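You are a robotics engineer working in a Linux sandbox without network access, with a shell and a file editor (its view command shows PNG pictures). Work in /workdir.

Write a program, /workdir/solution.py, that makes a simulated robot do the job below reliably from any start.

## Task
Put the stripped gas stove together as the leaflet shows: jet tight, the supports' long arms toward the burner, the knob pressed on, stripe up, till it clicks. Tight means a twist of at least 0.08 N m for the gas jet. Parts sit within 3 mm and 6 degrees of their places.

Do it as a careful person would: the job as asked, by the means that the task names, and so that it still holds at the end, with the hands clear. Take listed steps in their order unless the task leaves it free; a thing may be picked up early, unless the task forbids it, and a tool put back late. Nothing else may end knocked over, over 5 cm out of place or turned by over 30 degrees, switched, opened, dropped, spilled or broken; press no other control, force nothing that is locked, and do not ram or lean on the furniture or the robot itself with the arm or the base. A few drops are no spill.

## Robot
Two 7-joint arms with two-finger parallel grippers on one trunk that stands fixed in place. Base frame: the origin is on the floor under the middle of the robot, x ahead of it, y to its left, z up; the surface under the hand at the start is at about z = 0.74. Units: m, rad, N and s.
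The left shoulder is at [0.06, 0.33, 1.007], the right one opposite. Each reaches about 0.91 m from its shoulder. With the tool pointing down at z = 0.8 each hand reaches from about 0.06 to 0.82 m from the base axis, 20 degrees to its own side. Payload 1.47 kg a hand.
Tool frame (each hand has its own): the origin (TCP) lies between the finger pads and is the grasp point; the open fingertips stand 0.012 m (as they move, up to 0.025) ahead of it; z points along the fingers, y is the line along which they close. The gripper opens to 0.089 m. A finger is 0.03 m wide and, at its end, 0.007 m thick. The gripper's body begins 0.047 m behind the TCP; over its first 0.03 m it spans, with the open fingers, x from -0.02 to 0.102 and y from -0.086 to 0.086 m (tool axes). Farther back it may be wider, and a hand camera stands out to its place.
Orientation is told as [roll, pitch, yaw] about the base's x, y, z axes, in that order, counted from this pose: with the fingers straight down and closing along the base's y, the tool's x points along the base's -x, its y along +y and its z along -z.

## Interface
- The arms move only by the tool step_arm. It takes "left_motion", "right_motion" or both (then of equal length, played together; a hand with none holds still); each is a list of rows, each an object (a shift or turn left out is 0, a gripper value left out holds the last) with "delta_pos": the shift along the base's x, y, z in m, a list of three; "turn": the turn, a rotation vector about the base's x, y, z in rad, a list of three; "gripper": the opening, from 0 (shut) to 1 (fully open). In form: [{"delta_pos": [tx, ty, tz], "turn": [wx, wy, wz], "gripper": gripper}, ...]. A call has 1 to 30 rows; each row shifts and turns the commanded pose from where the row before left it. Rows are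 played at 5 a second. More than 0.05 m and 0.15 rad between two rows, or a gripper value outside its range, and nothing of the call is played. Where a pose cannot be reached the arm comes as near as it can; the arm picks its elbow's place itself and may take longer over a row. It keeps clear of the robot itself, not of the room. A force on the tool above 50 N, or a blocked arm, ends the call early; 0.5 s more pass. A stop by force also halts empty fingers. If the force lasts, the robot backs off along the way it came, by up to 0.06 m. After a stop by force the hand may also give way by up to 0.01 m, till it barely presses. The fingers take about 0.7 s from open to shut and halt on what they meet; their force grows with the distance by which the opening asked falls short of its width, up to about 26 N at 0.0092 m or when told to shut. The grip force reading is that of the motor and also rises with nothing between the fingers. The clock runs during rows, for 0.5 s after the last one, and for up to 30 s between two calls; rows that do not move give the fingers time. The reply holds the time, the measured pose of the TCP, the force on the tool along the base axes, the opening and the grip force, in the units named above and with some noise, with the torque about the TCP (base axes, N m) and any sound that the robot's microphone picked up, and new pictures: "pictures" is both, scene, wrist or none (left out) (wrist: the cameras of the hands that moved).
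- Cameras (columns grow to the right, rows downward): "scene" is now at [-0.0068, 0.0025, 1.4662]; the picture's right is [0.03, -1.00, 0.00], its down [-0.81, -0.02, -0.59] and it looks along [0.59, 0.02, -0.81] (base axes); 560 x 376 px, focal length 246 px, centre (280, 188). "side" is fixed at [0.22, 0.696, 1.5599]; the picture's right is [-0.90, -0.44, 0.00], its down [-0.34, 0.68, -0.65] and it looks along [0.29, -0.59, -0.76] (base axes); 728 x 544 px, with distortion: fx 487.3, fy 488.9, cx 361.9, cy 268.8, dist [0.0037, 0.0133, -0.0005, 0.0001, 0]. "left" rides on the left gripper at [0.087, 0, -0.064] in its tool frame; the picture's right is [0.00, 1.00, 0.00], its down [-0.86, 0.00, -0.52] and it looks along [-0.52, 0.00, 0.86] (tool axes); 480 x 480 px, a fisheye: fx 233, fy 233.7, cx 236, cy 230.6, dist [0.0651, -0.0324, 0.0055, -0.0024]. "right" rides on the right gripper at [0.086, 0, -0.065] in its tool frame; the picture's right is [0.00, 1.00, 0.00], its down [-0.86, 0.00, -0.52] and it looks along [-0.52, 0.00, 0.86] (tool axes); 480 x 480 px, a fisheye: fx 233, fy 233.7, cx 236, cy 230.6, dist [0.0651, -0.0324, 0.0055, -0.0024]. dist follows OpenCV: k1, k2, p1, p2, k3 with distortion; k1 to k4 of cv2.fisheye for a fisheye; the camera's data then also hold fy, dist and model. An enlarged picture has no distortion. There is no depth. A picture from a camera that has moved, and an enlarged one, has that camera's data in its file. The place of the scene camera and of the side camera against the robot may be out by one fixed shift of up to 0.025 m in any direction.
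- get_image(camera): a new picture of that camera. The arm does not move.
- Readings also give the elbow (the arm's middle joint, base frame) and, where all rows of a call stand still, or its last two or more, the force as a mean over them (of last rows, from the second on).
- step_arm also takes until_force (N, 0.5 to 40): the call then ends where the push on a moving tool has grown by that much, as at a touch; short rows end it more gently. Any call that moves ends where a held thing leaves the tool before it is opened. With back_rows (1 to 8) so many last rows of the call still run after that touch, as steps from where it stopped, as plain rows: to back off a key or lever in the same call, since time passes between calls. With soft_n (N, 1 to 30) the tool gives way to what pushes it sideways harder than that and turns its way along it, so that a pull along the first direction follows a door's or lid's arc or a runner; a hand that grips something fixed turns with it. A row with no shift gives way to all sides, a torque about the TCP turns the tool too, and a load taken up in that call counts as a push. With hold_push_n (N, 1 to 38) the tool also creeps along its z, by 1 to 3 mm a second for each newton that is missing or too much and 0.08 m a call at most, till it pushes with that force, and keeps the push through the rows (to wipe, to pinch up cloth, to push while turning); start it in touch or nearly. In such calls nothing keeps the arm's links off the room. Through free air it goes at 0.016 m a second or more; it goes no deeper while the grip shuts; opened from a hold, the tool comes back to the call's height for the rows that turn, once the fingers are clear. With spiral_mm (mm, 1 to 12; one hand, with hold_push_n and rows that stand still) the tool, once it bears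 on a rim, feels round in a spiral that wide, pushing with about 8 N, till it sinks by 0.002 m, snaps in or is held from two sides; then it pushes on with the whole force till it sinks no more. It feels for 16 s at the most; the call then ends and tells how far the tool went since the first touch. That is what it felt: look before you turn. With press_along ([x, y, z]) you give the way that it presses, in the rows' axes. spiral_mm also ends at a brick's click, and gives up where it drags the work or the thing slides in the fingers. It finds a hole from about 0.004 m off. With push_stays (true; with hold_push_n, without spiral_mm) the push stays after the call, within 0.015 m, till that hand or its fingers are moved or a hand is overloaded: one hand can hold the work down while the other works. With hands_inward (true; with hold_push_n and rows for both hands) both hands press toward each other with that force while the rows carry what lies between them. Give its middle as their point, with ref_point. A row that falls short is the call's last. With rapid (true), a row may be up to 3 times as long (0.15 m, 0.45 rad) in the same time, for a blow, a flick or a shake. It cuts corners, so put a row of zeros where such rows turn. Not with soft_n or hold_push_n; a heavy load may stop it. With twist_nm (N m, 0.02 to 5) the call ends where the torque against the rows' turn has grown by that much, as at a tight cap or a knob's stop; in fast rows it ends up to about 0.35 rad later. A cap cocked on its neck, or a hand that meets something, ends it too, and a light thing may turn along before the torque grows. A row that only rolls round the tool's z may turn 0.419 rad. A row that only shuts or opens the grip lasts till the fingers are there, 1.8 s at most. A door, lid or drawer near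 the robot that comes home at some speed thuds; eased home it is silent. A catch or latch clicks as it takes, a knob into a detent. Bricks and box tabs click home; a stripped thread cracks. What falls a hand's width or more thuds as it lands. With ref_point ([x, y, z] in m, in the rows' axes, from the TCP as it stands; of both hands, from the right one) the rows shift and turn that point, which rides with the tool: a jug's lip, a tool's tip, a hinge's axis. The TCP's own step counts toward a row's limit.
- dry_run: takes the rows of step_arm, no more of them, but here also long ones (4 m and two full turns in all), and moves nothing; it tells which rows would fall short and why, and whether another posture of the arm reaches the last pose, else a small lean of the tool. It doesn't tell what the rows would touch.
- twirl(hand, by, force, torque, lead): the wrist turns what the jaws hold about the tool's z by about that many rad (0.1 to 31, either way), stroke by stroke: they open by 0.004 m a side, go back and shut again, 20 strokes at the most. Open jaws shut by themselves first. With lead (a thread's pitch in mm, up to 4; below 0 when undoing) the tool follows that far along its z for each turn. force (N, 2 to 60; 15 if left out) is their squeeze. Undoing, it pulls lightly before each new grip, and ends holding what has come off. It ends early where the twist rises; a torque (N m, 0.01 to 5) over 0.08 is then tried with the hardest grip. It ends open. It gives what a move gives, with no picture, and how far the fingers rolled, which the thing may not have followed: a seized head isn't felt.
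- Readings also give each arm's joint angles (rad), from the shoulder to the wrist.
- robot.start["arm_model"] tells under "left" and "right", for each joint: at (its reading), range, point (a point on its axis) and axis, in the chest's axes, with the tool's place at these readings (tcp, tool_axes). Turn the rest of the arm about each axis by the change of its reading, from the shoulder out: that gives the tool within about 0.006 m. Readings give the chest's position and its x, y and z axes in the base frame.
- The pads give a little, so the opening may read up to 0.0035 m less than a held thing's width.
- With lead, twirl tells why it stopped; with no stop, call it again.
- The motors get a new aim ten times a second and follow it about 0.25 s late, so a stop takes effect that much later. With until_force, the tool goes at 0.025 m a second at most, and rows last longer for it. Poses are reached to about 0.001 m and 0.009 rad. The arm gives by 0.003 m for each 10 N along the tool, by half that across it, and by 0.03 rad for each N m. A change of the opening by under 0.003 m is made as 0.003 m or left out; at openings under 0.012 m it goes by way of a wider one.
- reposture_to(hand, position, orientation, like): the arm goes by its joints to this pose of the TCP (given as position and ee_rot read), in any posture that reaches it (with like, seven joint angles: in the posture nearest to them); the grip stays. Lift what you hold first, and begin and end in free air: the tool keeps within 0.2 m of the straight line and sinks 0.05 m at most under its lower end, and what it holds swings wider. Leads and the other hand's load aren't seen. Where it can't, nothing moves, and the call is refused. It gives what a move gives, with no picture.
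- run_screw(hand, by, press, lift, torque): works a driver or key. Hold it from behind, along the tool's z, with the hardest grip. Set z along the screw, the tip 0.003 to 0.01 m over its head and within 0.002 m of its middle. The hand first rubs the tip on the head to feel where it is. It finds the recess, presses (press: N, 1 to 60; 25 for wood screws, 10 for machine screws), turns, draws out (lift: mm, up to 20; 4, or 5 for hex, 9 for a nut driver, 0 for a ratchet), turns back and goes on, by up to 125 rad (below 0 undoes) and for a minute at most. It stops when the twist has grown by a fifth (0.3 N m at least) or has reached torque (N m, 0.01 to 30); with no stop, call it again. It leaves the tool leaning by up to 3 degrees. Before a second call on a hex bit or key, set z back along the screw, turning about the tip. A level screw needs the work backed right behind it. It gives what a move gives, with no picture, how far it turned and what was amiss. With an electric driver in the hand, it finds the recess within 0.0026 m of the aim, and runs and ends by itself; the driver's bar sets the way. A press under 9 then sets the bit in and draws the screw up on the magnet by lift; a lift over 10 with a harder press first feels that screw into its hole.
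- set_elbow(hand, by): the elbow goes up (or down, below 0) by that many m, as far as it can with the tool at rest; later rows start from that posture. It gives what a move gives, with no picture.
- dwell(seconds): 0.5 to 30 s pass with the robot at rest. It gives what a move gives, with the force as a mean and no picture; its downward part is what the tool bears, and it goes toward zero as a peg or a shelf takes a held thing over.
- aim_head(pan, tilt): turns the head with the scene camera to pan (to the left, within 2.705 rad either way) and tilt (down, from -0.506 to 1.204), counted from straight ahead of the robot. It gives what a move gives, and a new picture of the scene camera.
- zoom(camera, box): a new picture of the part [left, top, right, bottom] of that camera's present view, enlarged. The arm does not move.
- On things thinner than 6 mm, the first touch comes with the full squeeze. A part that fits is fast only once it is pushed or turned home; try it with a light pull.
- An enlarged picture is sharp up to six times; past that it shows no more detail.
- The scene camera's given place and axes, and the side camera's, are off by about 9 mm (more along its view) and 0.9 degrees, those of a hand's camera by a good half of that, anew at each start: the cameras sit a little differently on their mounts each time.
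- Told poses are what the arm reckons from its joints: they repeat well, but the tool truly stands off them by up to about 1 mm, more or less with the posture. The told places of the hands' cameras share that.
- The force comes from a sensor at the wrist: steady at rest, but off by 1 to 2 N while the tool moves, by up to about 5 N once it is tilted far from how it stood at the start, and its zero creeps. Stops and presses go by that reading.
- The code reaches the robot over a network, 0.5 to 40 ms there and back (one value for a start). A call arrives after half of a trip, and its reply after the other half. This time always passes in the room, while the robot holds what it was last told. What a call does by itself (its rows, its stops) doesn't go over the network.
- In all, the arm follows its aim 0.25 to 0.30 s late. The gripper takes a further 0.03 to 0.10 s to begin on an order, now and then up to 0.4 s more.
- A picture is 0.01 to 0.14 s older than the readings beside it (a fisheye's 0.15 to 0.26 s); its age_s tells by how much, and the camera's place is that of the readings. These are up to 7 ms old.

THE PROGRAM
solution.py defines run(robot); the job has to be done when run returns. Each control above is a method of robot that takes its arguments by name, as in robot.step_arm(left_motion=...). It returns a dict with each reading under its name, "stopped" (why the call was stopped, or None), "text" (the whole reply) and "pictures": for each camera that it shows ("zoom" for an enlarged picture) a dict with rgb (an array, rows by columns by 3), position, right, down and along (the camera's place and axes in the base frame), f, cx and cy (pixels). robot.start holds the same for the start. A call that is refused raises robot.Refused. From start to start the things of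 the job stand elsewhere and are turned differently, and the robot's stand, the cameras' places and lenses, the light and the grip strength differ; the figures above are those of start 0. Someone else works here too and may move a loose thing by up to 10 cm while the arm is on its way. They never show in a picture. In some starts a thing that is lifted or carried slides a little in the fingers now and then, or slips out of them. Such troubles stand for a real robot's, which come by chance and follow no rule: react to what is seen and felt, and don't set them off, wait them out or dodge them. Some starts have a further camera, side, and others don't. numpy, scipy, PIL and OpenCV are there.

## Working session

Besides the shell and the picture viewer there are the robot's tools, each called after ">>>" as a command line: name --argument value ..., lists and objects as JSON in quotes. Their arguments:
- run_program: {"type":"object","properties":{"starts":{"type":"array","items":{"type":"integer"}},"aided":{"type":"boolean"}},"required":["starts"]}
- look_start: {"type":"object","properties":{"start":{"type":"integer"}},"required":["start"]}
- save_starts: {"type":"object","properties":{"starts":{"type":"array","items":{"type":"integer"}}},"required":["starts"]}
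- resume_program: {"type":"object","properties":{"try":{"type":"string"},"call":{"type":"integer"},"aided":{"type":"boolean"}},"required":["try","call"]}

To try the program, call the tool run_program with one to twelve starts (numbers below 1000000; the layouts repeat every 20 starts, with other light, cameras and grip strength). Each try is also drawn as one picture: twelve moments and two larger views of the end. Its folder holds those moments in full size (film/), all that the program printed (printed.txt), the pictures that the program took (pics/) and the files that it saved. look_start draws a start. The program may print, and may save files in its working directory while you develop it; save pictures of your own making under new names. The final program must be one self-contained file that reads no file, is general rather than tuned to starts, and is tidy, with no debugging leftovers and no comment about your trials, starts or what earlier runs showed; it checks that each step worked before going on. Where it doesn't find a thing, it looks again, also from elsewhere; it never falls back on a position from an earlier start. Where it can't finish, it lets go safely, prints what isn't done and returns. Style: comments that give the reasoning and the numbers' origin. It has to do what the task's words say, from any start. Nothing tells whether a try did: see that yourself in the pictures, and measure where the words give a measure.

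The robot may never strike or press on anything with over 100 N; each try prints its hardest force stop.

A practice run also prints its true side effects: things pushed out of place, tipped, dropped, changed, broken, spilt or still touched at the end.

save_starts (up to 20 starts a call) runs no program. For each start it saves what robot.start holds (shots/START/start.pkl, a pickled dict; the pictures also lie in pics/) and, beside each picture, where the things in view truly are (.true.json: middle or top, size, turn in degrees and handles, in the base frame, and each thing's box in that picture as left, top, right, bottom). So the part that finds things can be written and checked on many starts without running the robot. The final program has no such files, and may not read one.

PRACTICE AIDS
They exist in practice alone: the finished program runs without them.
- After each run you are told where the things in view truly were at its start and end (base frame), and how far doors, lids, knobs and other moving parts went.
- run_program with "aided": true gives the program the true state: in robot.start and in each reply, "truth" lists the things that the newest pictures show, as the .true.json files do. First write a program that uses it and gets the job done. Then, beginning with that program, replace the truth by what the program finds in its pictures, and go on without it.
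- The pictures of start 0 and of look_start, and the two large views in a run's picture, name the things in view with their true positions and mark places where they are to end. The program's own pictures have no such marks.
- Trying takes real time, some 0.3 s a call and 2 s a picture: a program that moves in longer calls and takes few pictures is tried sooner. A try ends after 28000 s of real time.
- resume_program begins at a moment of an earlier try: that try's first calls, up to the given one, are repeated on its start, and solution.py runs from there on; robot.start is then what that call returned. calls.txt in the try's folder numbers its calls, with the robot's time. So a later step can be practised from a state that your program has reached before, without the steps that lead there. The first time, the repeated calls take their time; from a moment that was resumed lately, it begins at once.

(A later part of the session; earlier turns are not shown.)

View /workdir/view/m.png

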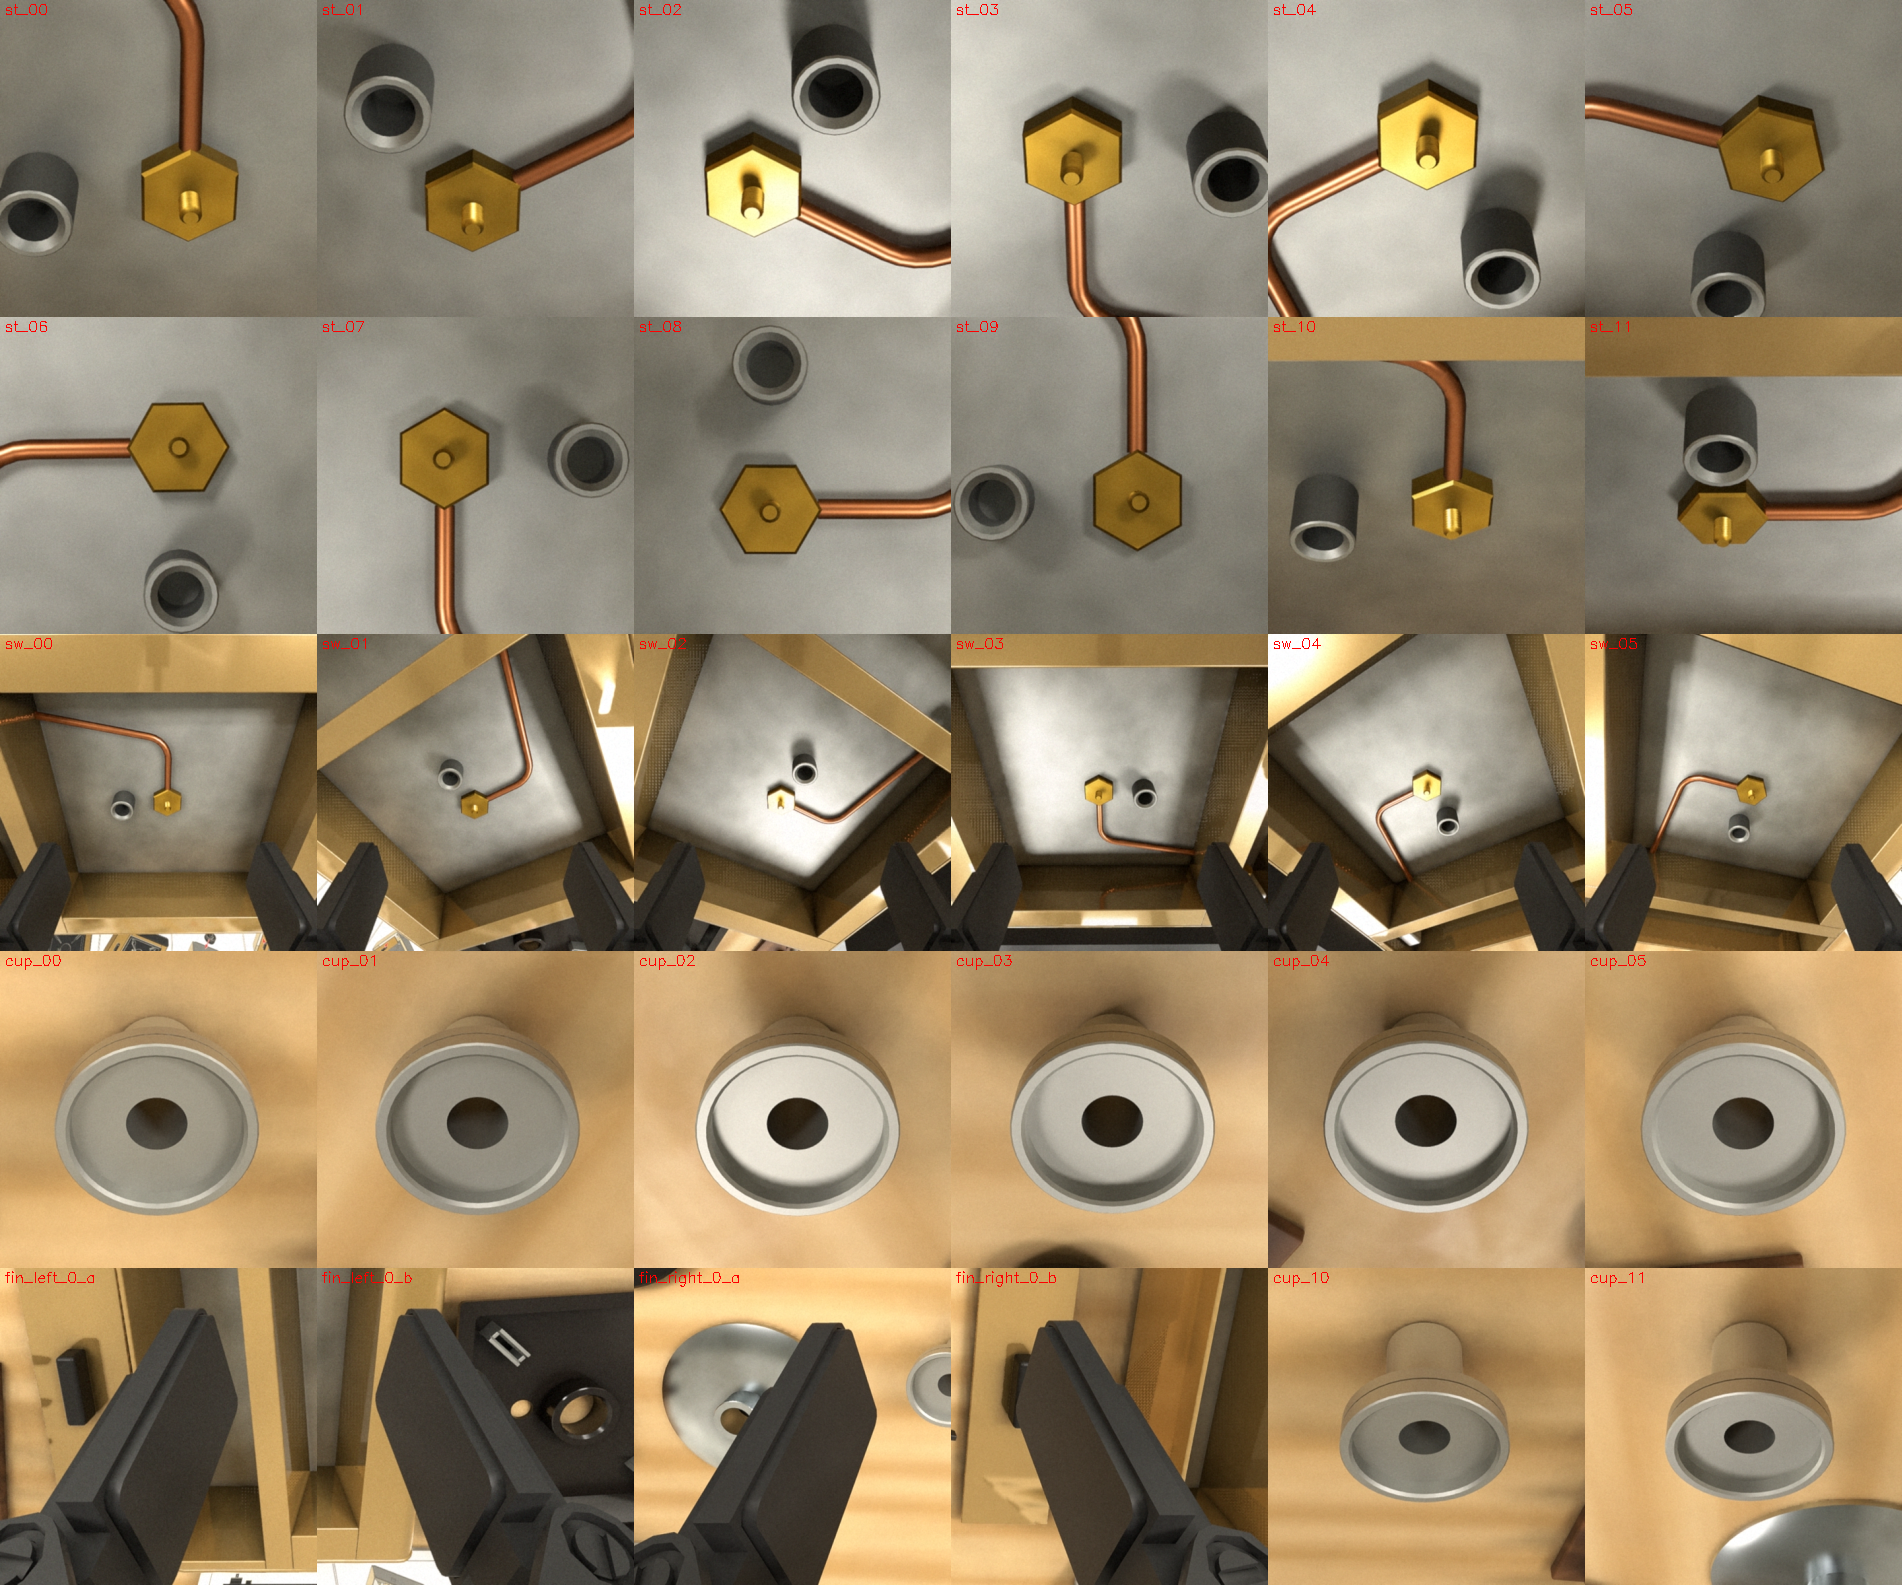

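```bash
cd /workdir; cat > dev/meas.py <<'EOF'
"offline measuring tools"
import numpy as np, cv2, json, pickle, glob, os
from scipy.spatial.transform import Rotation as Rot
from scipy.optimize import least_squares
R0=np.diag([-1.,1.,-1.])
def Rz(a): return Rot.from_rotvec([0,0,a]).as_matrix()
def rv(w): return Rot.from_rotvec(w).as_matrix()
def ortho(M):
    u,_,v=np.linalg.svd(M); return u@v
class V:
    def __init__(s,path,st=None):
        s.name=os.path.basename(path); d=json.load(open(path+'.json')); s.d=d
        s.bgr=cv2.imread(path+'.png'); s.hand=d.get('hand')
        s.R0=ortho(np.array([d['right'],d['down'],d['along']]).T); s.p0=np.array(d['position'])
        s.R,s.p=s.R0,s.p0
        s.f,s.fy,s.cx,s.cy=d['f'],d.get('fy',d['f']),d['cx'],d['cy']; s.k=d.get('dist') if d.get('model')=='fisheye' else None
        g=cv2.GaussianBlur(s.bgr.astype(np.float32),(0,0),0.7)
        s.gx=cv2.Scharr(g,-1,1,0)/32; s.gy=cv2.Scharr(g,-1,0,1)/32
    def cal(s,c,e=None):
        s.R=s.R0@rv(c[3:6]); s.p=s.p0+s.R0@c[:3]
        if e is not None: s.p=s.p+e
    def proj(s,P):
        q=(np.atleast_2d(P)-s.p)@s.R
        if s.k is None: return np.stack([s.cx+s.f*q[:,0]/q[:,2],s.cy+s.fy*q[:,1]/q[:,2]],1)-OFF
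        r=np.hypot(q[:,0],q[:,1]); th=np.arctan2(r,q[:,2]); k=s.k
        m=th*(1+k[0]*th**2+k[1]*th**4+k[2]*th**6+k[3]*th**8)/np.maximum(r,1e-12)
        return np.stack([s.cx+s.f*q[:,0]*m,s.cy+s.fy*q[:,1]*m],1)-OFF
    def ray(s,u):
        u=np.atleast_2d(u)+OFF
        d=np.stack([(u[:,0]-s.cx)/s.f,(u[:,1]-s.cy)/s.fy,np.ones(len(u))],1)
        return d@s.R.T
    def hit(s,u,z):
        d=s.ray(u); return s.p+d*((z-s.p[2])/d[:,2])[:,None]
    def edges(s,P,T,rng,pol=None,thr=2.0):
        u=s.proj(P); t=s.proj(P+T*1e-4)-u; t/=np.linalg.norm(t,axis=1)[:,None]+1e-12
        n=np.stack([-t[:,1],t[:,0]],1)
        d=np.arange(-rng-0.5,rng+0.51,0.5)
        X=(u[:,None,:]+n[:,None,:]*d[None,:,None]).astype(np.float32)
        gx=cv2.remap(s.gx,X[...,0],X[...,1],cv2.INTER_LINEAR); gy=cv2.remap(s.gy,X[...,0],X[...,1],cv2.INTER_LINEAR)
        g=gx*n[:,None,0,None]+gy*n[:,None,1,None]; gt=gx*t[:,None,0,None]+gy*t[:,None,1,None]
        m=np.linalg.norm(g,axis=2); mt=np.linalg.norm(gt,axis=2)
        pk=(m[:,1:-1]>=m[:,:-2])&(m[:,1:-1]>m[:,2:])&(m[:,1:-1]>thr)&(m[:,1:-1]>1.5*mt[:,1:-1])
        if pol is not None: pk&=(g.sum(2)[:,1:-1]*pol[:,None]>=0)
        sc=pk*np.sqrt(m[:,1:-1])*np.exp(-(d[1:-1]/rng)**2*1.5)
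        j=sc.argmax(1); i=np.arange(len(P)); ok=sc[i,j]>0
        a,b,c=m[i,j],m[i,j+1],m[i,j+2]
        off=d[j+1]+0.25*(a-c)/np.minimum(a-2*b+c,-1e-6)
        ok&=(u>2).all(1)&(u<477).all(1)
        return u+n*off[:,None],n,ok,b
OFF=0.0
def ring(r,z,c=(0,0),n=40,pol=0,a0=0,a1=2*np.pi):
    a=a0+(np.arange(n)+0.5)*(a1-a0)/n
    return np.stack([c[0]+r*np.cos(a),c[1]+r*np.sin(a),z+0*a],1),np.stack([-np.sin(a),np.cos(a),0*a],1),np.full(n,pol)
def seg(a,b,n=8,pol=0,m=0.12):
    a,b=np.array(a,float),np.array(b,float); t=np.linspace(m,1-m,n)[:,None]
    return a+(b-a)*t,np.tile((b-a)/np.linalg.norm(b-a),(n,1)),np.full(n,pol)
def cat(cs): return tuple(np.concatenate([c[i] for c in cs]) for i in range(3))
def poly(pts,z,n=8,pol=0,m=0.12):
    return cat([seg([*pts[i],z],[*pts[(i+1)%len(pts)],z],n,pol,m) for i in range(len(pts))])
def rect(x0,x1,y0,y1,z,n=8,pol=0,m=0.12): return poly([(x0,y0),(x1,y0),(x1,y1),(x0,y1)],z,n,pol,m)
def fit(views,model,par,free,rngs=(12,8,5,3,2),prior=None,verbose=True,scale=0.7):
    """model(par,view)->(P,T,pol) in base frame; may set view.cal"""
    par=dict(par); x0=np.array([par[k] for k in free],float)
    for rng in rngs:
        obs=[]
        for v in views:
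            P,T,pol=model(par,v); obs.append(v.edges(P,T,rng,pol))
        def res(x):
            q=dict(par); q.update(zip(free,x)); o=[]
            for v,(u,n,ok,m) in zip(views,obs):
                P=model(q,v)[0]; o.append(((v.proj(P)-u)*n).sum(1)[ok])
            if prior: o.append(np.array([(q[k]-m)/s for k,(m,s) in prior.items()]))
            return np.concatenate(o)
        r=least_squares(res,[par[k] for k in free],loss='cauchy',f_scale=max(scale,rng/4),x_scale=1e-3,max_nfev=15)
        par.update(zip(free,r.x))
    e=res(r.x)
    if verbose: print('n',len(e),'of',sum(len(o[2]) for o in obs),'med |e| %.2f px'%np.median(np.abs(e)))
    return par
def draw(views,model,par,out,cols=4,sc=1,crop=None):
    ims=[]
    for v in views:
        P=model(par,v)[0]; u=v.proj(P)
        im=cv2.resize(v.bgr,None,fx=sc,fy=sc,interpolation=cv2.INTER_CUBIC)
        for q in u:
            if np.abs(q).max()<5000: cv2.circle(im,tuple(int(round(((a+0.5)*sc-0.5)*16)) for a in q),16,(0,255,0),-1,cv2.LINE_AA,4)
        cv2.putText(im,v.name,(4,14),0,0.5,(0,0,255),1); ims.append(im)
    while len(ims)%cols: ims.append(ims[0]*0)
    cv2.imwrite(out,np.vstack([np.hstack(ims[r:r+cols]) for r in range(0,len(ims),cols)]))
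def show(par,keys=None): print(', '.join('%s=%.2f'%(k,par[k]*1000) for k in (keys or par)))
def place(c,x,y,z,yaw):
    R=Rz(yaw); return c[0]@R.T+[x,y,z],c[1]@R.T,c[2]
CAL=['c0','c1','c2','c3','c4','c5']
def calof(q): return np.array([q[k] for k in CAL])
EOF
cat > dev/m1.py <<'EOF'
import sys; sys.path.insert(0,'/workdir/dev')
from meas import *
import meas
# initial calibration from the centre of the dark bore of the socket / cup, then edges
def darkblob(v,P,rad):
    u=v.proj(P)[0]; g=cv2.GaussianBlur(v.bgr.max(2).astype(np.float32),(0,0),1)
    r=rad*v.f/np.linalg.norm(P-v.p)
    d=cv2.GaussianBlur(g,(0,0),r*0.6)/cv2.GaussianBlur(g,(0,0),r*1.5)
    Y,X=np.mgrid[:480,:480]; d[np.hypot(X-u[0],Y-u[1])>60]=9
    j=np.unravel_index(d.argmin(),d.shape); return np.array([j[1],j[0]],float)
def init(views,P,rad):
    U=[darkblob(v,P,rad) for v in views]
    def res(x):
        o=[]
        for v,u in zip(views,U): v.cal(x[:6]); o.append(v.proj(x[6:])[0]-u)
        return np.concatenate(o+[x[:3]/0.005,x[3:6]/0.005])
    r=least_squares(res,np.r_[np.zeros(6),P],loss='soft_l1',f_scale=2,x_scale=1e-3); return r.x
def stove(q,v):
    v.cal(calof(q)); R=q['hr']/np.cos(np.pi/6)
    c=cat([poly([(R*np.cos(a),R*np.sin(a)) for a in np.arange(6)*np.pi/3+np.pi/2],q['hz'],6),
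           ring(q['br'],q['bz'],(q['sx'],q['sy']),30,1),ring(q['sr'],q['sz'],(q['sx'],q['sy']),30),
           rect(-q['wx'],q['wx'],-q['wy'],q['wy'],q['wz'],14)])
    return place(c,q['x'],q['y'],0,q['yaw'])
def cup(q,v):
    v.cal(calof(q))
    return place(cat([ring(q['r1'],q['z1'],n=40,pol=1),ring(q['r2'],q['z2'],n=40)]),q['x'],q['y'],0,0)
if __name__=='__main__':
  out={}
  for s in (8,14,19,15):
    d=f'/workdir/runs/007_start{s}/'; st=pickle.load(open(d+'start.pkl','rb')); T={t['name']:t for t in st['truth']}
    vs=[V(f[:-4]) for f in sorted(glob.glob(d+'st_*.png'))]; ws=[V(f[:-4]) for f in sorted(glob.glob(d+'sw_*.png'))]
    S=np.array(T['stripped gas stove']['centre']); 
    x=init(vs,np.array([S[0],S[1]-0.016,0.768]),0.0065); print(s,np.round(x*1000,1))
    q=dict(zip(CAL,x[:6])); q.update(x=x[6],y=x[7]+0.039,yaw=-np.pi/2,hr=0.0115,hz=0.757,br=0.0065,bz=x[8],sr=0.0095,sz=x[8]+0.002,sx=0.039,sy=0,wx=0.1,wy=0.1,wz=0.818)
    q=fit(vs,stove,q,['x','y','hz','bz','sz','sx','yaw'],rngs=(20,12,8,5))
    q=fit(vs,stove,q,CAL+['x','y','hz','bz','sz','sx','yaw','hr','br','sr'],rngs=(5,3,2))
    q=fit(ws,stove,q,['wx','wy','wz'],rngs=(10,5,3))
    q=fit(vs+ws,stove,q,[k for k in q],rngs=(3,2)); show(q); out[s,'left']=calof(q)
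    if s==8: draw(vs[:8]+ws[6:10],stove,q,'/workdir/view/m.png')
    if s in (8,15):
        vs=[V(f[:-4]) for f in sorted(glob.glob(d+'cup_*.png'))]; C=np.array(T['burner cup']['centre']); C[2]=0.785
        x=init(vs,C,0.008); print(np.round(x*1000,1))
        q=dict(zip(CAL,x[:6])); q.update(x=x[6],y=x[7],r1=0.0085,z1=x[8],r2=0.027,z2=0.791)
        q=fit(vs,cup,q,list(q),rngs=(8,5,3,2)); show(q); out[s,'right']=calof(q)
  pickle.dump(out,open('/workdir/dev/cal0.pkl','wb'))
EOF
time python3 dev/m1.py
```

```text
8 [ -1.4   0.8  -8.7   7.8   6.3 -11.3 485.1 118.9 778.6]
n 1249 of 2280 med |e| 1.63 px
n 1045 of 2280 med |e| 0.54 px
n 1963 of 2280 med |e| 0.64 px
n 2871 of 4560 med |e| 0.49 px
c0=-0.92, c1=0.31, c2=1.34, c3=6.63, c4=5.96, c5=-6.07, x=485.45, y=158.57, yaw=-1566.73, hr=11.32, hz=757.52, br=6.41, bz=780.25, sr=9.87, sz=781.09, sx=38.65, sy=-0.20, wx=99.90, wy=101.98, wz=817.37
[ 0.000e+00 -3.100e+00 -7.000e-01 -2.300e+00 -8.500e+00 -1.100e+00
  4.969e+02 -3.351e+02  7.859e+02]
n 1102 of 1200 med |e| 0.58 px
c0=0.20, c1=-3.82, c2=-1.24, c3=-2.67, c4=-10.20, c5=-58.85, x=497.06, y=-335.10, r1=8.61, z1=785.37, r2=27.65, z2=791.21
14 [-1.100e+00  1.380e+01 -1.000e-01  8.140e+01 -2.000e-01 -9.200e+00
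  5.371e+02  1.189e+02  7.643e+02]
n 774 of 2280 med |e| 1.97 px
n 459 of 2280 med |e| 0.76 px
n 1428 of 2280 med |e| 1.09 px
n 1698 of 4560 med |e| 0.81 px
c0=-0.21, c1=11.78, c2=2.88, c3=73.98, c4=-3.52, c5=-3.42, x=537.99, y=158.89, yaw=-1571.69, hr=11.79, hz=761.55, br=6.59, bz=757.83, sr=9.73, sz=762.83, sx=39.17, sy=-0.56, wx=100.33, wy=101.59, wz=816.23
19 [-2.000e+00  1.100e+00 -5.400e+00 -7.000e-01  0.000e+00 -1.430e+01
  5.378e+02  7.050e+01  7.800e+02]
n 1172 of 2280 med |e| 1.54 px
n 923 of 2280 med |e| 0.67 px
n 1876 of 2280 med |e| 0.83 px
n 2689 of 4560 med |e| 0.55 px
c0=-2.05, c1=1.00, c2=4.35, c3=-0.55, c4=0.67, c5=1.46, x=537.52, y=110.11, yaw=-1569.88, hr=10.98, hz=757.55, br=6.49, bz=781.07, sr=9.75, sz=781.40, sx=38.76, sy=0.50, wx=100.81, wy=103.05, wz=818.52
15 [  1.2   1.9 -11.6  -4.8   5.2  -8.8 435.9 169.  778.5]
n 1116 of 2280 med |e| 1.57 px
n 816 of 2280 med |e| 0.68 px
n 1704 of 2280 med |e| 0.89 px
n 2358 of 4560 med |e| 0.66 px
c0=1.39, c1=2.70, c2=-17.19, c3=-2.91, c4=5.34, c5=-1.41, x=436.97, y=208.48, yaw=-1574.60, hr=11.68, hz=760.41, br=6.78, bz=781.88, sr=10.11, sz=782.23, sx=40.37, sy=-0.22, wx=104.51, wy=103.27, wz=822.10
[ 9.000e-01 -3.100e+00 -3.000e-01  8.100e+00 -3.800e+00 -5.000e-01
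  3.509e+02 -3.278e+02  7.861e+02]
n 1155 of 1200 med |e| 0.50 px
c0=1.20, c1=-4.20, c2=0.95, c3=7.84, c4=-5.00, c5=-20.02, x=351.06, y=-327.88, r1=8.62, z1=784.71, r2=27.69, z2=790.57
real	0m39.453s
user	0m56.787s
sys	0m0.381s
```

View /workdir/view/m.png

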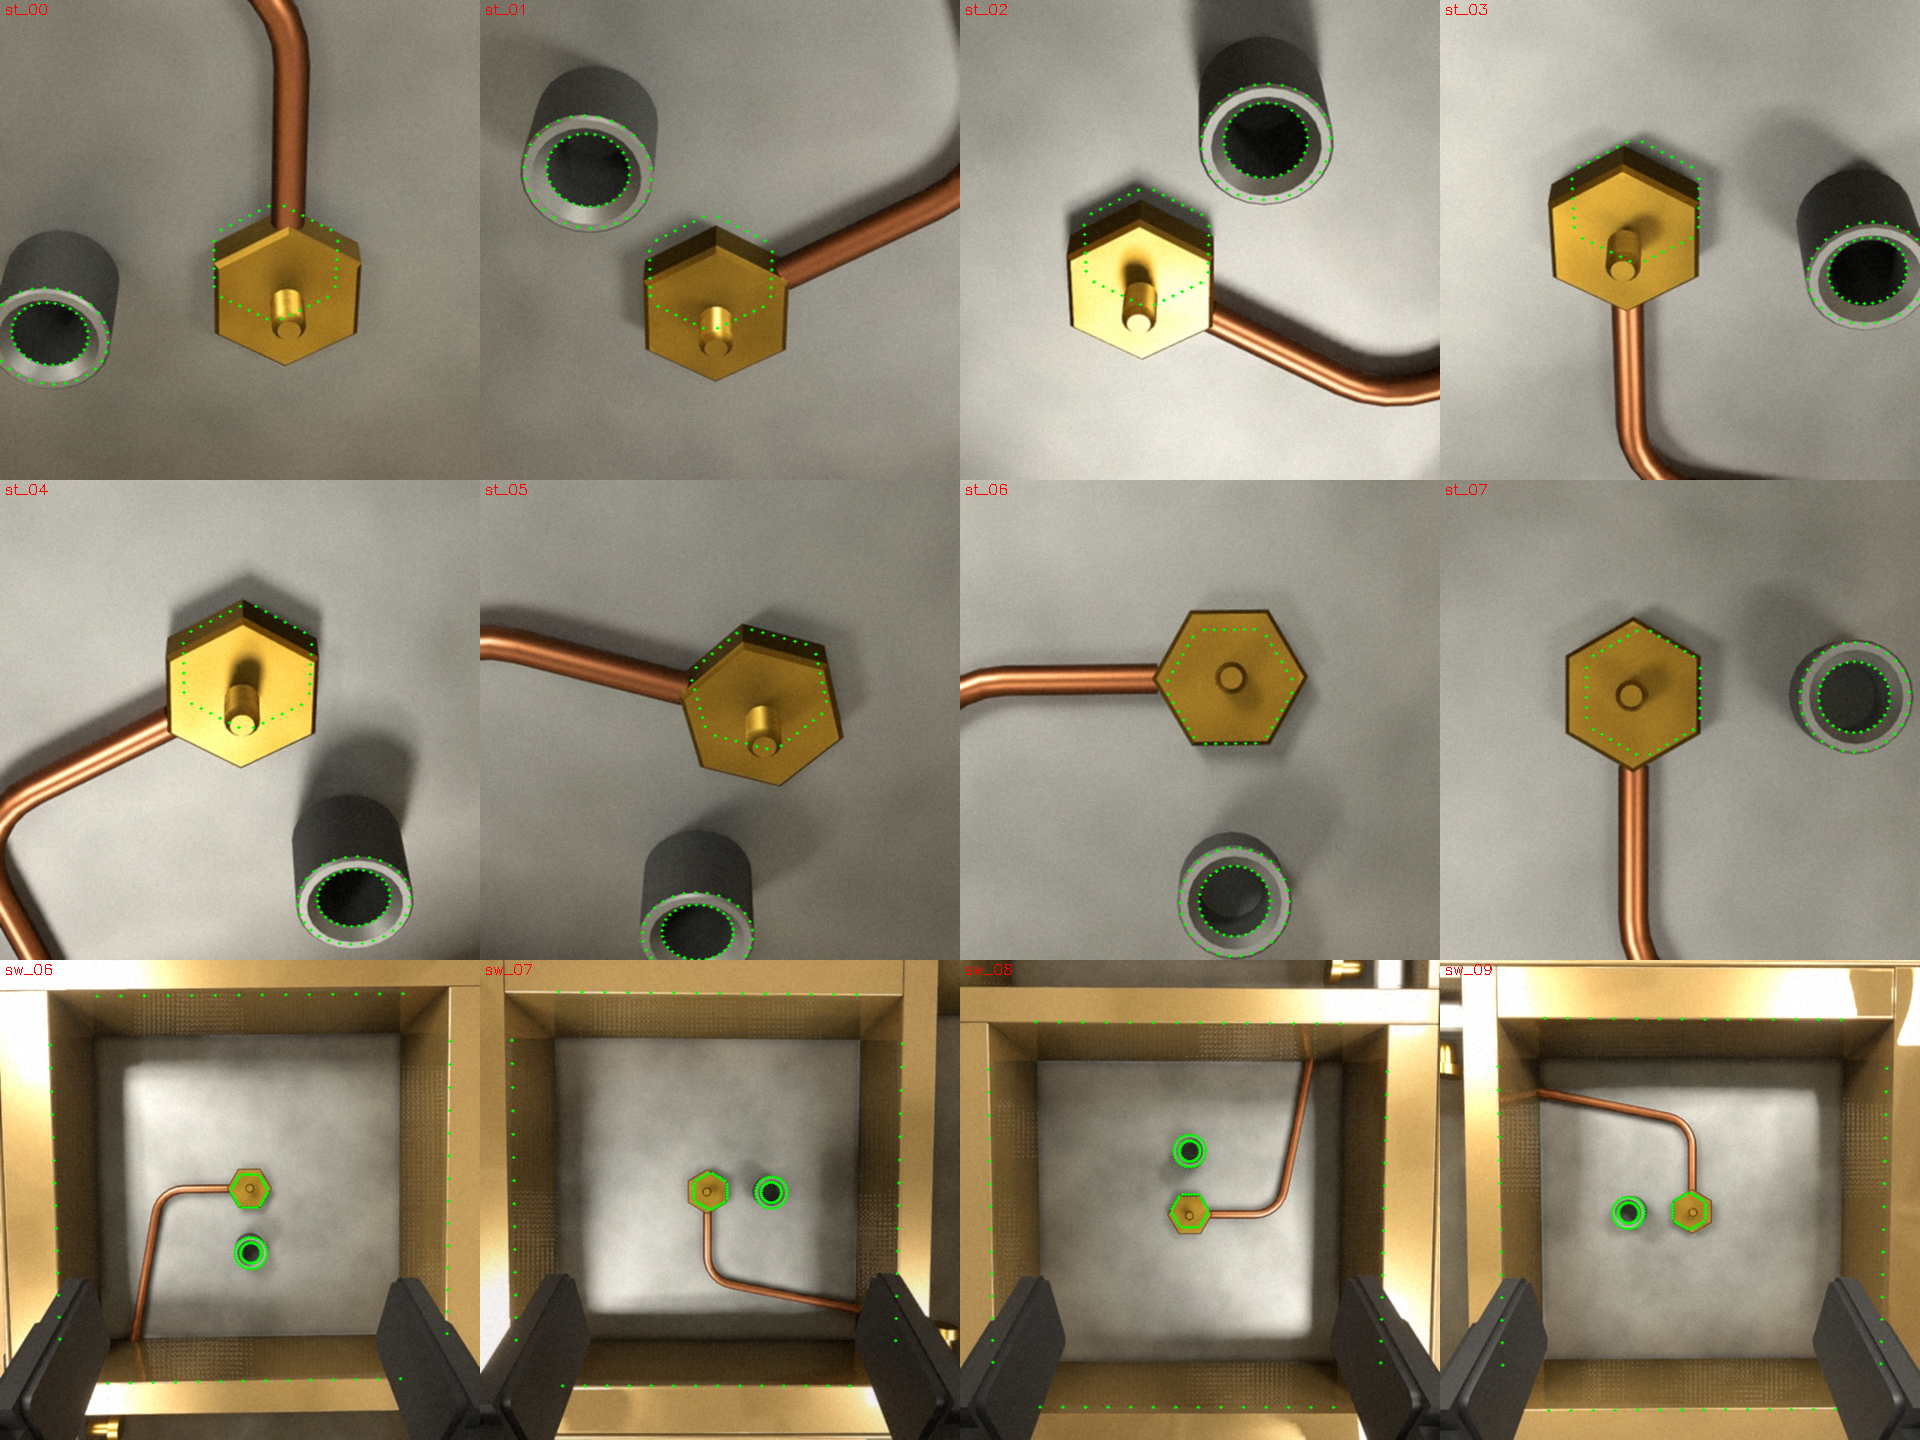

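```bash
cd /workdir; cat > dev/m2.py <<'EOF'
import sys; sys.path.insert(0,'/workdir/dev')
from m1 import *
def stove(q,v):
    v.cal(calof(q)); R=q['hr']/np.cos(np.pi/6)
    c=cat([poly([(R*np.cos(a),R*np.sin(a)) for a in np.arange(6)*np.pi/3+np.pi/2],q['hz'],6),
           ring(q['tr'],q['tz'],n=16),
           ring(q['br'],q['bz'],(q['sx'],0),30,1),ring(q['sr'],q['sz'],(q['sx'],0),30),
           rect(q['w0'],q['w1'],-q['wy'],q['wy'],q['wz'],14)])
    return place(c,q['x'],q['y'],0,q['yaw'])
if __name__=='__main__':
  out={}
  for s in (8,14,19,15):
    d=f'/workdir/runs/007_start{s}/'; st=pickle.load(open(d+'start.pkl','rb')); T={t['name']:t for t in st['truth']}
    vs=[V(f[:-4]) for f in sorted(glob.glob(d+'st_*.png'))]; ws=[V(f[:-4]) for f in sorted(glob.glob(d+'sw_*.png'))]
    S=np.array(T['stripped gas stove']['centre']); 
    k=[0,1,2,3,4,12,13,14]
    x=init([vs[i] for i in k],np.array([S[0]+0.005,S[1]-0.02,0.779]),0.0065); print(s,np.round(x*1000,1))
    q=dict(zip(CAL,x[:6])); q.update(x=x[6],y=x[7]+0.04,yaw=-np.pi/2,hr=0.012,hz=x[8]-0.010,tr=0.002,tz=x[8],br=0.0064,bz=x[8]+0.001,sr=0.0098,sz=x[8]+0.003,sx=0.04,w0=-0.102,w1=0.102,wy=0.102,wz=0.818)
    q=fit(vs,stove,q,['x','y','hz','bz','sz','yaw']+CAL,rngs=(20,12,8,5),prior={k:(0,0.005) for k in CAL})
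    q=fit(vs+ws,stove,q,[k for k in q],rngs=(5,3,2)); show(q); out[s,'left']=calof(q)
    if s==8: draw(vs[:8]+ws[6:10],stove,q,'/workdir/view/m.png')
  pickle.dump(out,open('/workdir/dev/cal0.pkl','wb'))
EOF
export OMP_NUM_THREADS=1; time python3 dev/m2.py
```

```text
8 [ -1.2  -2.4   0.    4.5   7.1   1.4 484.7 119.3 775. ]
n 1583 of 2520 med |e| 0.58 px
n 3738 of 5040 med |e| 0.45 px
c0=-0.97, c1=0.14, c2=-0.67, c3=5.63, c4=6.07, c5=-9.48, x=485.14, y=160.37, yaw=-1561.19, hr=12.09, hz=770.95, tr=1.99, tz=775.67, br=6.47, bz=780.48, sr=9.90, sz=782.37, sx=40.67, w0=-102.52, w1=102.48, wy=102.45, wz=817.79
14 [-1.200e+00 -8.500e+00 -5.200e+00  7.000e-01 -3.000e-01  2.600e+00
  5.377e+02  1.188e+02  7.749e+02]
n 1524 of 2520 med |e| 0.78 px
n 3666 of 5040 med |e| 0.43 px
c0=-0.75, c1=-5.12, c2=-2.00, c3=1.96, c4=-2.41, c5=-2.38, x=538.27, y=160.56, yaw=-1570.83, hr=12.19, hz=771.04, tr=1.86, tz=776.80, br=6.52, bz=780.91, sr=10.24, sz=782.18, sx=41.03, w0=-103.30, w1=103.30, wy=103.31, wz=818.53
19 [-2.500e+00  1.500e+00  3.600e+00 -7.000e-01  1.700e+00  4.000e-01
  5.376e+02  7.160e+01  7.812e+02]
n 1594 of 2520 med |e| 0.86 px
n 3865 of 5040 med |e| 0.45 px
c0=-2.23, c1=0.99, c2=4.70, c3=-0.30, c4=1.38, c5=0.65, x=538.10, y=112.30, yaw=-1572.00, hr=12.13, hz=771.04, tr=1.91, tz=779.93, br=6.49, bz=780.92, sr=10.21, sz=782.17, sx=40.89, w0=-102.98, w1=102.95, wy=103.14, wz=818.41
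15 [  1.3  -4.7  -4.   -2.7   5.4   3.8 435.7 168.3 765.8]
n 1282 of 2520 med |e| 1.12 px
n 2734 of 5040 med |e| 0.61 px
c0=1.49, c1=-1.08, c2=-8.61, c3=-5.06, c4=5.29, c5=9.22, x=436.49, y=210.47, yaw=-1579.15, hr=12.64, hz=765.25, tr=2.49, tz=767.37, br=6.70, bz=775.25, sr=10.51, sz=776.64, sx=42.07, w0=-107.10, w1=106.88, wy=107.09, wz=818.76
real	0m34.788s
user	0m33.722s
sys	0m0.205s
```

View /workdir/view/m.png

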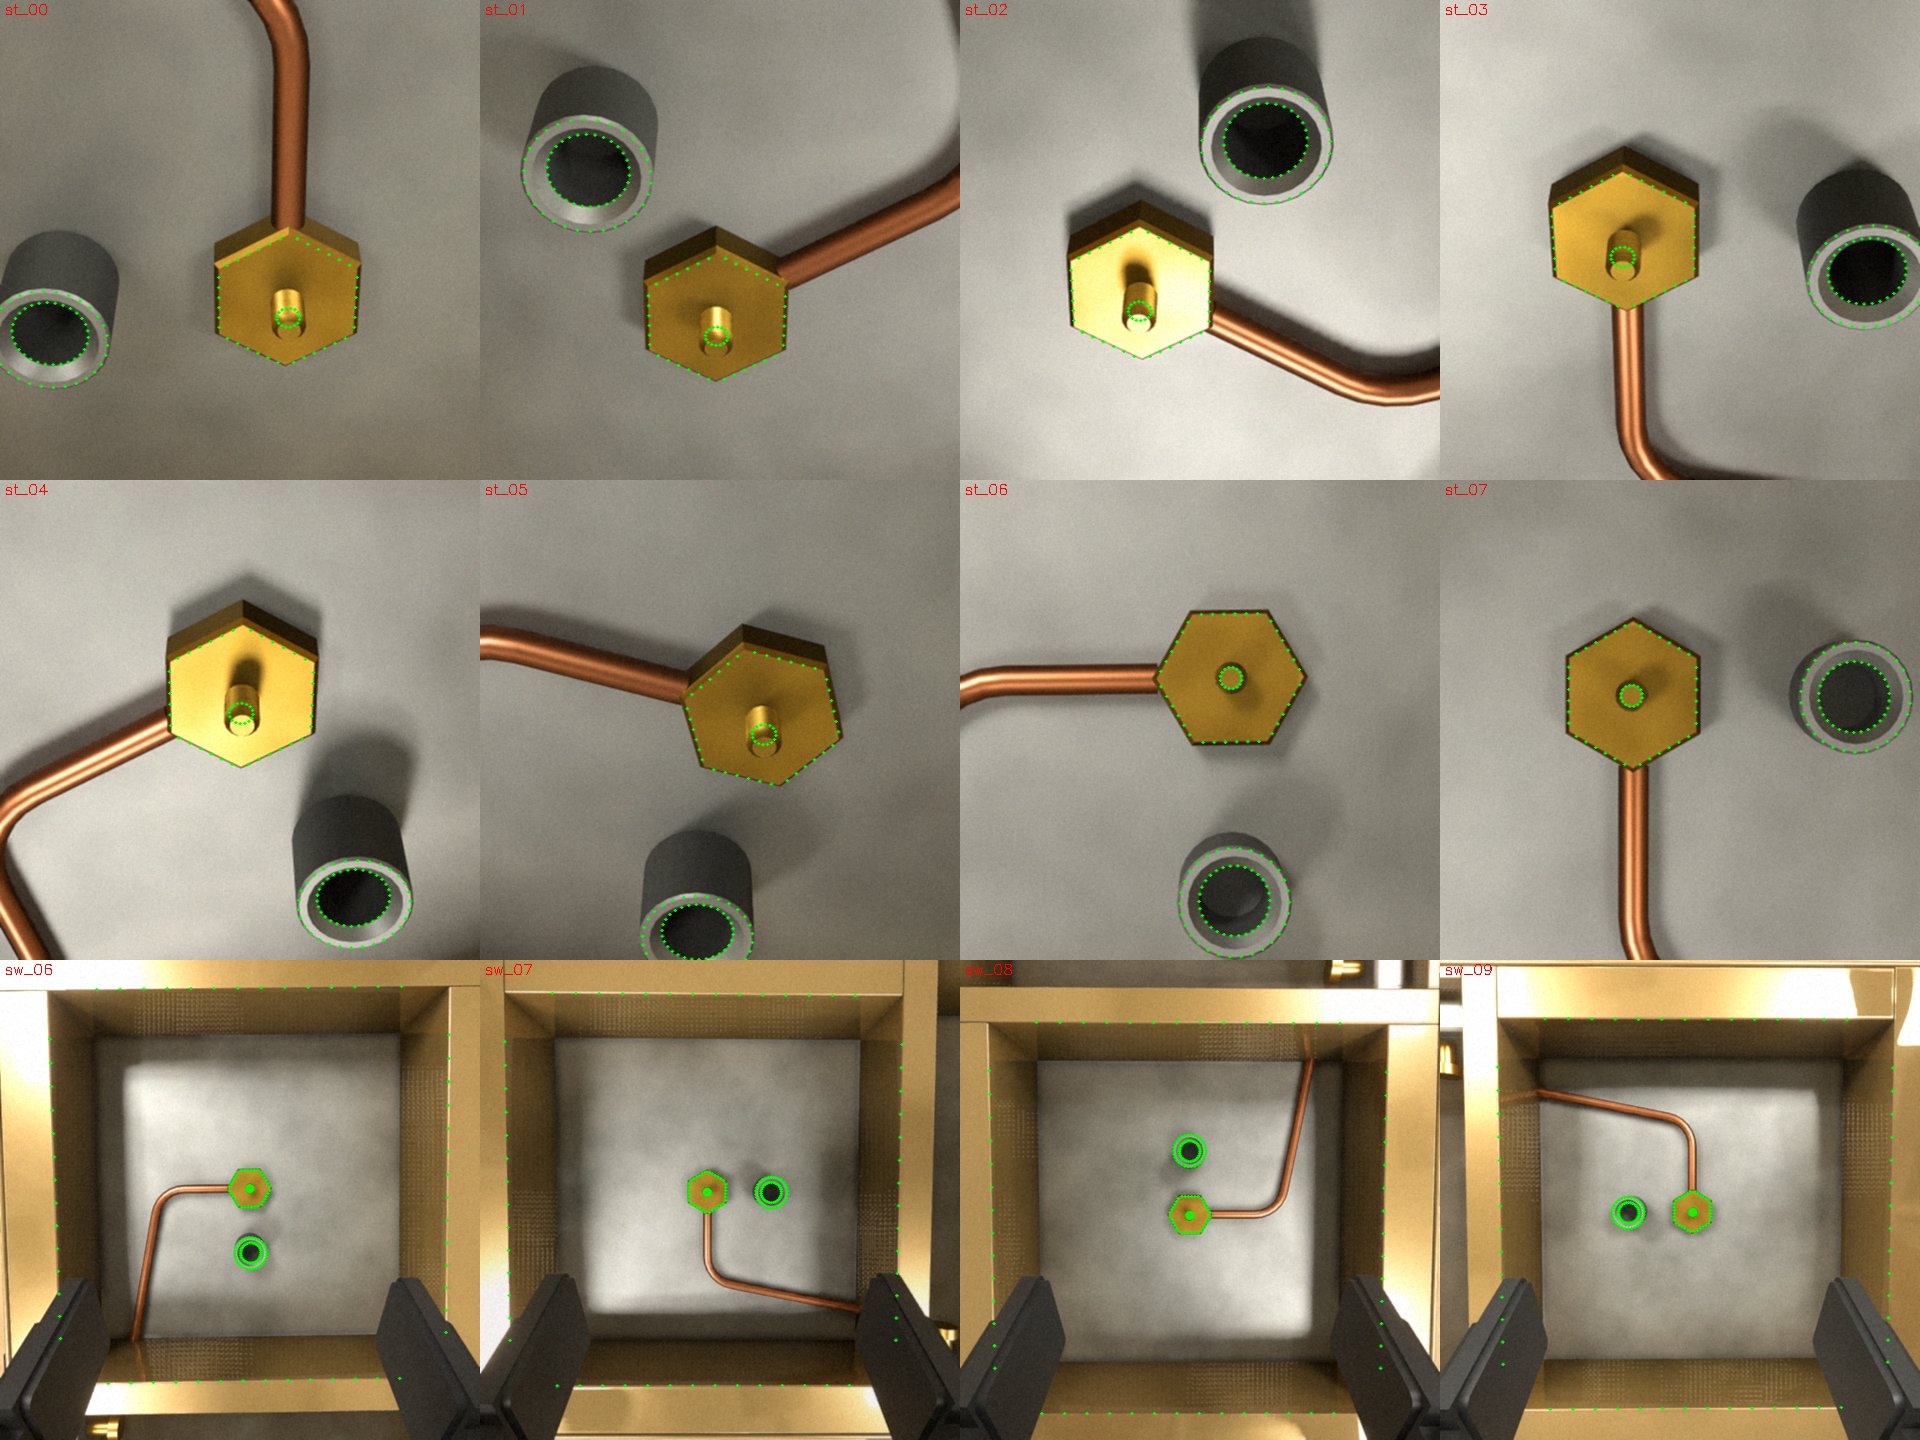

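```bash
cd /workdir; cat > dev/m3.py <<'EOF'
import sys; sys.path.insert(0,'/workdir/dev')
from meas import *
np.set_printoptions(suppress=True,linewidth=200,precision=2)
for s in (8,19):
    d=f'/workdir/runs/007_start{s}/'
    for f in sorted(glob.glob(d+'st_*.png'))+sorted(glob.glob(d+'cup_*.png'))[:8]:
        v=V(f[:-4]); h=v.hand; r=v.d['read']
        R=Rot.from_euler('xyz',r[h+'_ee_rot']).as_matrix()@R0
        M=R.T@v.R0
        nom=np.array([[0,1,0],[-0.8560,0,-0.5170],[-0.5170,0,0.8560]]).T
        print(s,v.name,R.T@(v.p0-r[h+'_position'])*1000,Rot.from_matrix(M@ortho(nom).T).as_rotvec()*1000,r[h+'_ee_rot'],r[h+'_joint angles'])
EOF
python3 dev/m3.py
```

```text
8 st_00 [ 87.8   -0.47 -65.7 ] [-0.49  0.8   1.15] [0.002, 0.0, 0.0] [0.595, -0.012, -0.169, 2.311, -0.005, 0.845, -2.712]
8 st_01 [ 87.46   0.89 -65.54] [-0.96  0.05  0.33] [0.0, -0.005, 1.052] [0.606, 0.058, -0.145, 2.227, 0.003, 0.857, -1.63]
8 st_02 [ 86.16   1.66 -65.4 ] [-0.63  0.32  1.48] [-0.002, 0.0, 2.102] [0.614, 0.133, -0.183, 2.136, 0.03, 0.874, -0.627]
8 st_03 [ 84.71   0.83 -65.9 ] [-0.1  -0.09 -0.39] [0.0, 0.0, 3.136] [0.628, 0.147, -0.258, 2.121, 0.047, 0.88, 0.339]
8 st_04 [ 85.22  -0.82 -65.7 ] [ 0.01 -0.02  1.83] [0.0, 0.0, -2.085] [0.654, 0.08, -0.318, 2.204, 0.031, 0.86, 1.374]
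8 st_05 [ 86.36  -1.49 -65.8 ] [ 0.82 -0.04  1.21] [0.002, 0.0, -1.285] [0.67, 0.014, -0.318, 2.279, 0.003, 0.846, 2.206]
8 st_06 [ 86.18  -1.41 -65.38] [ 0.48 -1.03  0.98] [0.002, 0.498, -1.583] [0.946, 0.309, -0.325, 1.873, -0.319, 1.285, 2.318]
8 st_07 [ 85.34   0.7  -66.33] [ 0.37 -0.29  0.61] [0.004, 0.504, -3.136] [0.869, -0.281, -0.426, 2.651, -0.885, 0.415, 1.199]
8 st_08 [ 87.01   1.47 -65.01] [-1.08 -0.88  0.71] [-0.002, 0.503, 1.573] [1.731, -0.908, -1.492, 2.339, -0.574, 0.838, -0.969]
8 st_09 [ 88.17  -0.49 -64.61] [ 0.39 -0.38  0.86] [0.005, 0.505, 0.002] [2.597, -1.131, -1.695, 1.438, -0.731, 1.847, -2.243]
8 st_10 [ 87.15  -0.44 -66.01] [0.96 1.24 0.53] [0.004, -0.301, 0.0] [1.834, -0.997, -1.136, 2.613, -1.232, 1.225, -1.707]
8 st_11 [ 86.93   1.41 -65.51] [-0.72  0.32  0.5 ] [0.0, -0.3, 1.567] [2.85, -0.658, -1.936, 1.784, -0.798, 1.452, -0.421]
8 st_12 [ 84.8    0.29 -65.5 ] [-1.09 -0.3   0.23] [0.003, 0.0, 3.138] [2.529, -0.396, -2.028, 1.766, -0.375, 1.213, 0.6]
8 st_13 [ 86.67   1.79 -65.47] [0.42 1.14 0.76] [0.0, -0.002, 1.573] [2.389, -0.522, -1.616, 1.906, -0.553, 1.258, -0.616]
8 st_14 [ 87.9   -0.33 -65.6 ] [ 0.91 -0.22  0.98] [-0.002, 0.0, 0.0] [1.979, -0.984, -1.122, 2.246, -0.85, 1.503, -1.944]
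8 cup_00 [ 86.77  -1.82 -65.27] [-0.38  1.41  0.81] [-0.004, -0.002, -0.003] [1.522, -0.597, -1.415, 2.302, -0.693, 1.061, -2.616]
8 cup_01 [ 85.08  -1.21 -65.32] [-0.23  0.03  1.56] [-0.002, -0.005, -1.049] [1.517, -0.305, -1.438, 2.297, -0.389, 0.923, -1.766]
8 cup_02 [ 84.69   0.39 -65.17] [ 0.23 -0.69  0.96] [-0.002, -0.002, -2.099] [1.77, -0.119, -1.724, 2.244, -0.152, 0.887, -0.901]
8 cup_03 [ 86.1   1.9 -65.2] [ 0.91 -1.17  0.62] [-0.001, 0.0, 3.14] [1.951, -0.12, -1.939, 2.215, -0.143, 0.888, 0.101]
8 cup_04 [ 87.47   1.09 -65.14] [-0.08  0.39  0.42] [0.0, -0.005, 2.082] [1.923, -0.051, -1.96, 2.248, -0.056, 0.878, 1.059]
8 cup_05 [ 87.9   -0.23 -65.25] [-0.69  1.36  0.42] [0.0, -0.004, 1.283] [2.016, 0.047, -2.068, 2.297, 0.059, 0.867, 1.766]
8 cup_06 [ 87.76   0.14 -64.7 ] [-0.91  0.14 -0.36] [-0.005, 0.501, 1.581] [2.276, -0.187, -1.93, 2.159, -0.7, 1.206, 2.271]
8 cup_07 [ 86.17   1.84 -65.32] [-1.64 -0.88  0.66] [-0.002, 0.497, -3.14] [2.986, 0.398, -2.951, 2.82, 0.26, 0.222, -0.202]
19 st_00 [ 85.2    1.25 -65.71] [-0.65  1.97  0.91] [-0.004, 0.0, -0.001] [0.609, 0.19, -0.14, 2.058, 0.038, 0.894, -2.697]
19 st_01 [ 84.86  -0.26 -65.3 ] [-2.38  0.01 -0.93] [0.003, 0.0, 1.049] [0.696, 0.269, -0.206, 1.955, 0.068, 0.929, -1.635]
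19 st_02 [ 85.61  -1.19 -65.27] [-0.9  -1.   -0.67] [0.002, -0.002, 2.101] [0.81, 0.356, -0.367, 1.85, 0.154, 0.965, -0.665]
19 st_03 [ 87.27  -1.18 -65.53] [-0.16 -1.19  0.17] [-0.002, -0.005, -3.141] [0.92, 0.396, -0.552, 1.834, 0.246, 0.983, 0.264]
19 st_04 [ 87.87  -0.16 -65.46] [ 1.12 -1.   -1.21] [0.0, -0.003, -2.084] [1.084, 0.361, -0.752, 1.936, 0.304, 0.958, 1.244]
19 st_05 [ 87.52   0.99 -65.36] [ 1.38 -0.31 -0.48] [0.002, -0.003, -1.285] [1.271, 0.332, -0.923, 2.026, 0.332, 0.934, 2.03]
19 st_06 [ 87.81   0.61 -64.55] [ 1.47 -0.41  0.55] [-0.002, 0.499, -1.585] [1.299, 0.691, -0.845, 1.536, 0.066, 1.367, 2.051]
19 st_07 [ 87.33  -1.47 -64.95] [ 0.86 -2.48 -1.3 ] [0.004, 0.503, -3.14] [1.456, -0.063, -0.946, 2.429, -0.78, 0.405, 1.175]
19 st_08 [ 85.56  -0.84 -65.89] [-1.62 -0.58 -1.62] [-0.004, 0.499, 1.569] [2.035, -0.892, -1.641, 2.135, -0.578, 0.824, -0.916]
19 st_09 [ 86.19   1.37 -65.79] [ 0.09  1.72 -0.18] [-0.003, 0.501, -0.003] [2.927, -1.19, -1.806, 1.004, -0.766, 1.944, -2.325]
19 st_10 [ 85.2    1.47 -65.2 ] [-0.41  1.37 -0.25] [-0.002, -0.304, -0.005] [2.103, -0.867, -1.333, 2.395, -1.237, 1.15, -1.703]
19 st_11 [ 84.92  -0.84 -64.79] [-2.41 -0.8  -0.65] [-0.004, -0.298, 1.571] [3.056, -0.983, -1.857, 1.408, -1.052, 1.703, -0.382]
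19 st_12 [ 86.97  -0.88 -65.47] [ 1.6  -0.84 -1.03] [-0.001, -0.002, 3.138] [2.723, -0.817, -1.871, 1.407, -0.775, 1.473, 0.824]
19 st_13 [ 84.8   -0.75 -65.6 ] [-0.53 -0.94 -0.45] [0.002, 0.0, 1.571] [2.73, -0.934, -1.607, 1.566, -0.932, 1.546, -0.436]
19 st_14 [ 85.37   1.13 -65.37] [-1.25  1.06 -0.28] [-0.002, -0.002, 0.003] [2.349, -1.159, -1.23, 1.995, -1.056, 1.684, -1.834]
19 cup_00 [ 87.09   1.37 -65.04] [-0.54  1.61 -0.32] [0.0, 0.003, 0.002] [-1.145, -0.707, 1.285, 2.405, 0.766, 1.119, 2.796]
19 cup_01 [ 87.68   0.69 -65.43] [ 1.31  0.89 -2.04] [-0.003, 0.002, -0.653] [-1.714, -2.009, 0.967, 2.288, 1.543, 2.302, 3.06]
19 cup_02 [ 87.68   0.69 -65.43] [ 1.43  0.73 -1.97] [-0.003, 0.002, -0.653] [-1.714, -2.009, 0.967, 2.288, 1.543, 2.302, 3.06]
19 cup_03 [ 87.68   0.69 -65.43] [ 1.41  0.79 -1.94] [-0.003, 0.002, -0.653] [-1.714, -2.009, 0.967, 2.288, 1.543, 2.302, 3.06]
19 cup_04 [ 87.82   0.71 -65.23] [ 1.6   0.93 -1.49] [-0.003, 0.002, -0.653] [-1.716, -2.009, 0.967, 2.288, 1.541, 2.3, 3.056]
19 cup_05 [ 87.72   0.79 -65.23] [ 0.5   0.87 -0.8 ] [-0.004, 0.002, -0.661] [-1.724, -2.016, 0.958, 2.29, 1.543, 2.313, 3.06]
19 cup_06 [ 87.3    0.85 -65.86] [ 1.28  1.04 -0.73] [-0.471, -0.171, -0.324] [-1.454, -1.92, 1.082, 2.021, 1.171, 1.981, 3.044]
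19 cup_07 [ 86.51   1.48 -65.87] [-1.2   0.58 -0.99] [-0.473, -0.171, 0.197] [-1.208, -1.965, 1.154, 2.314, 1.26, 1.749, 2.571]
```

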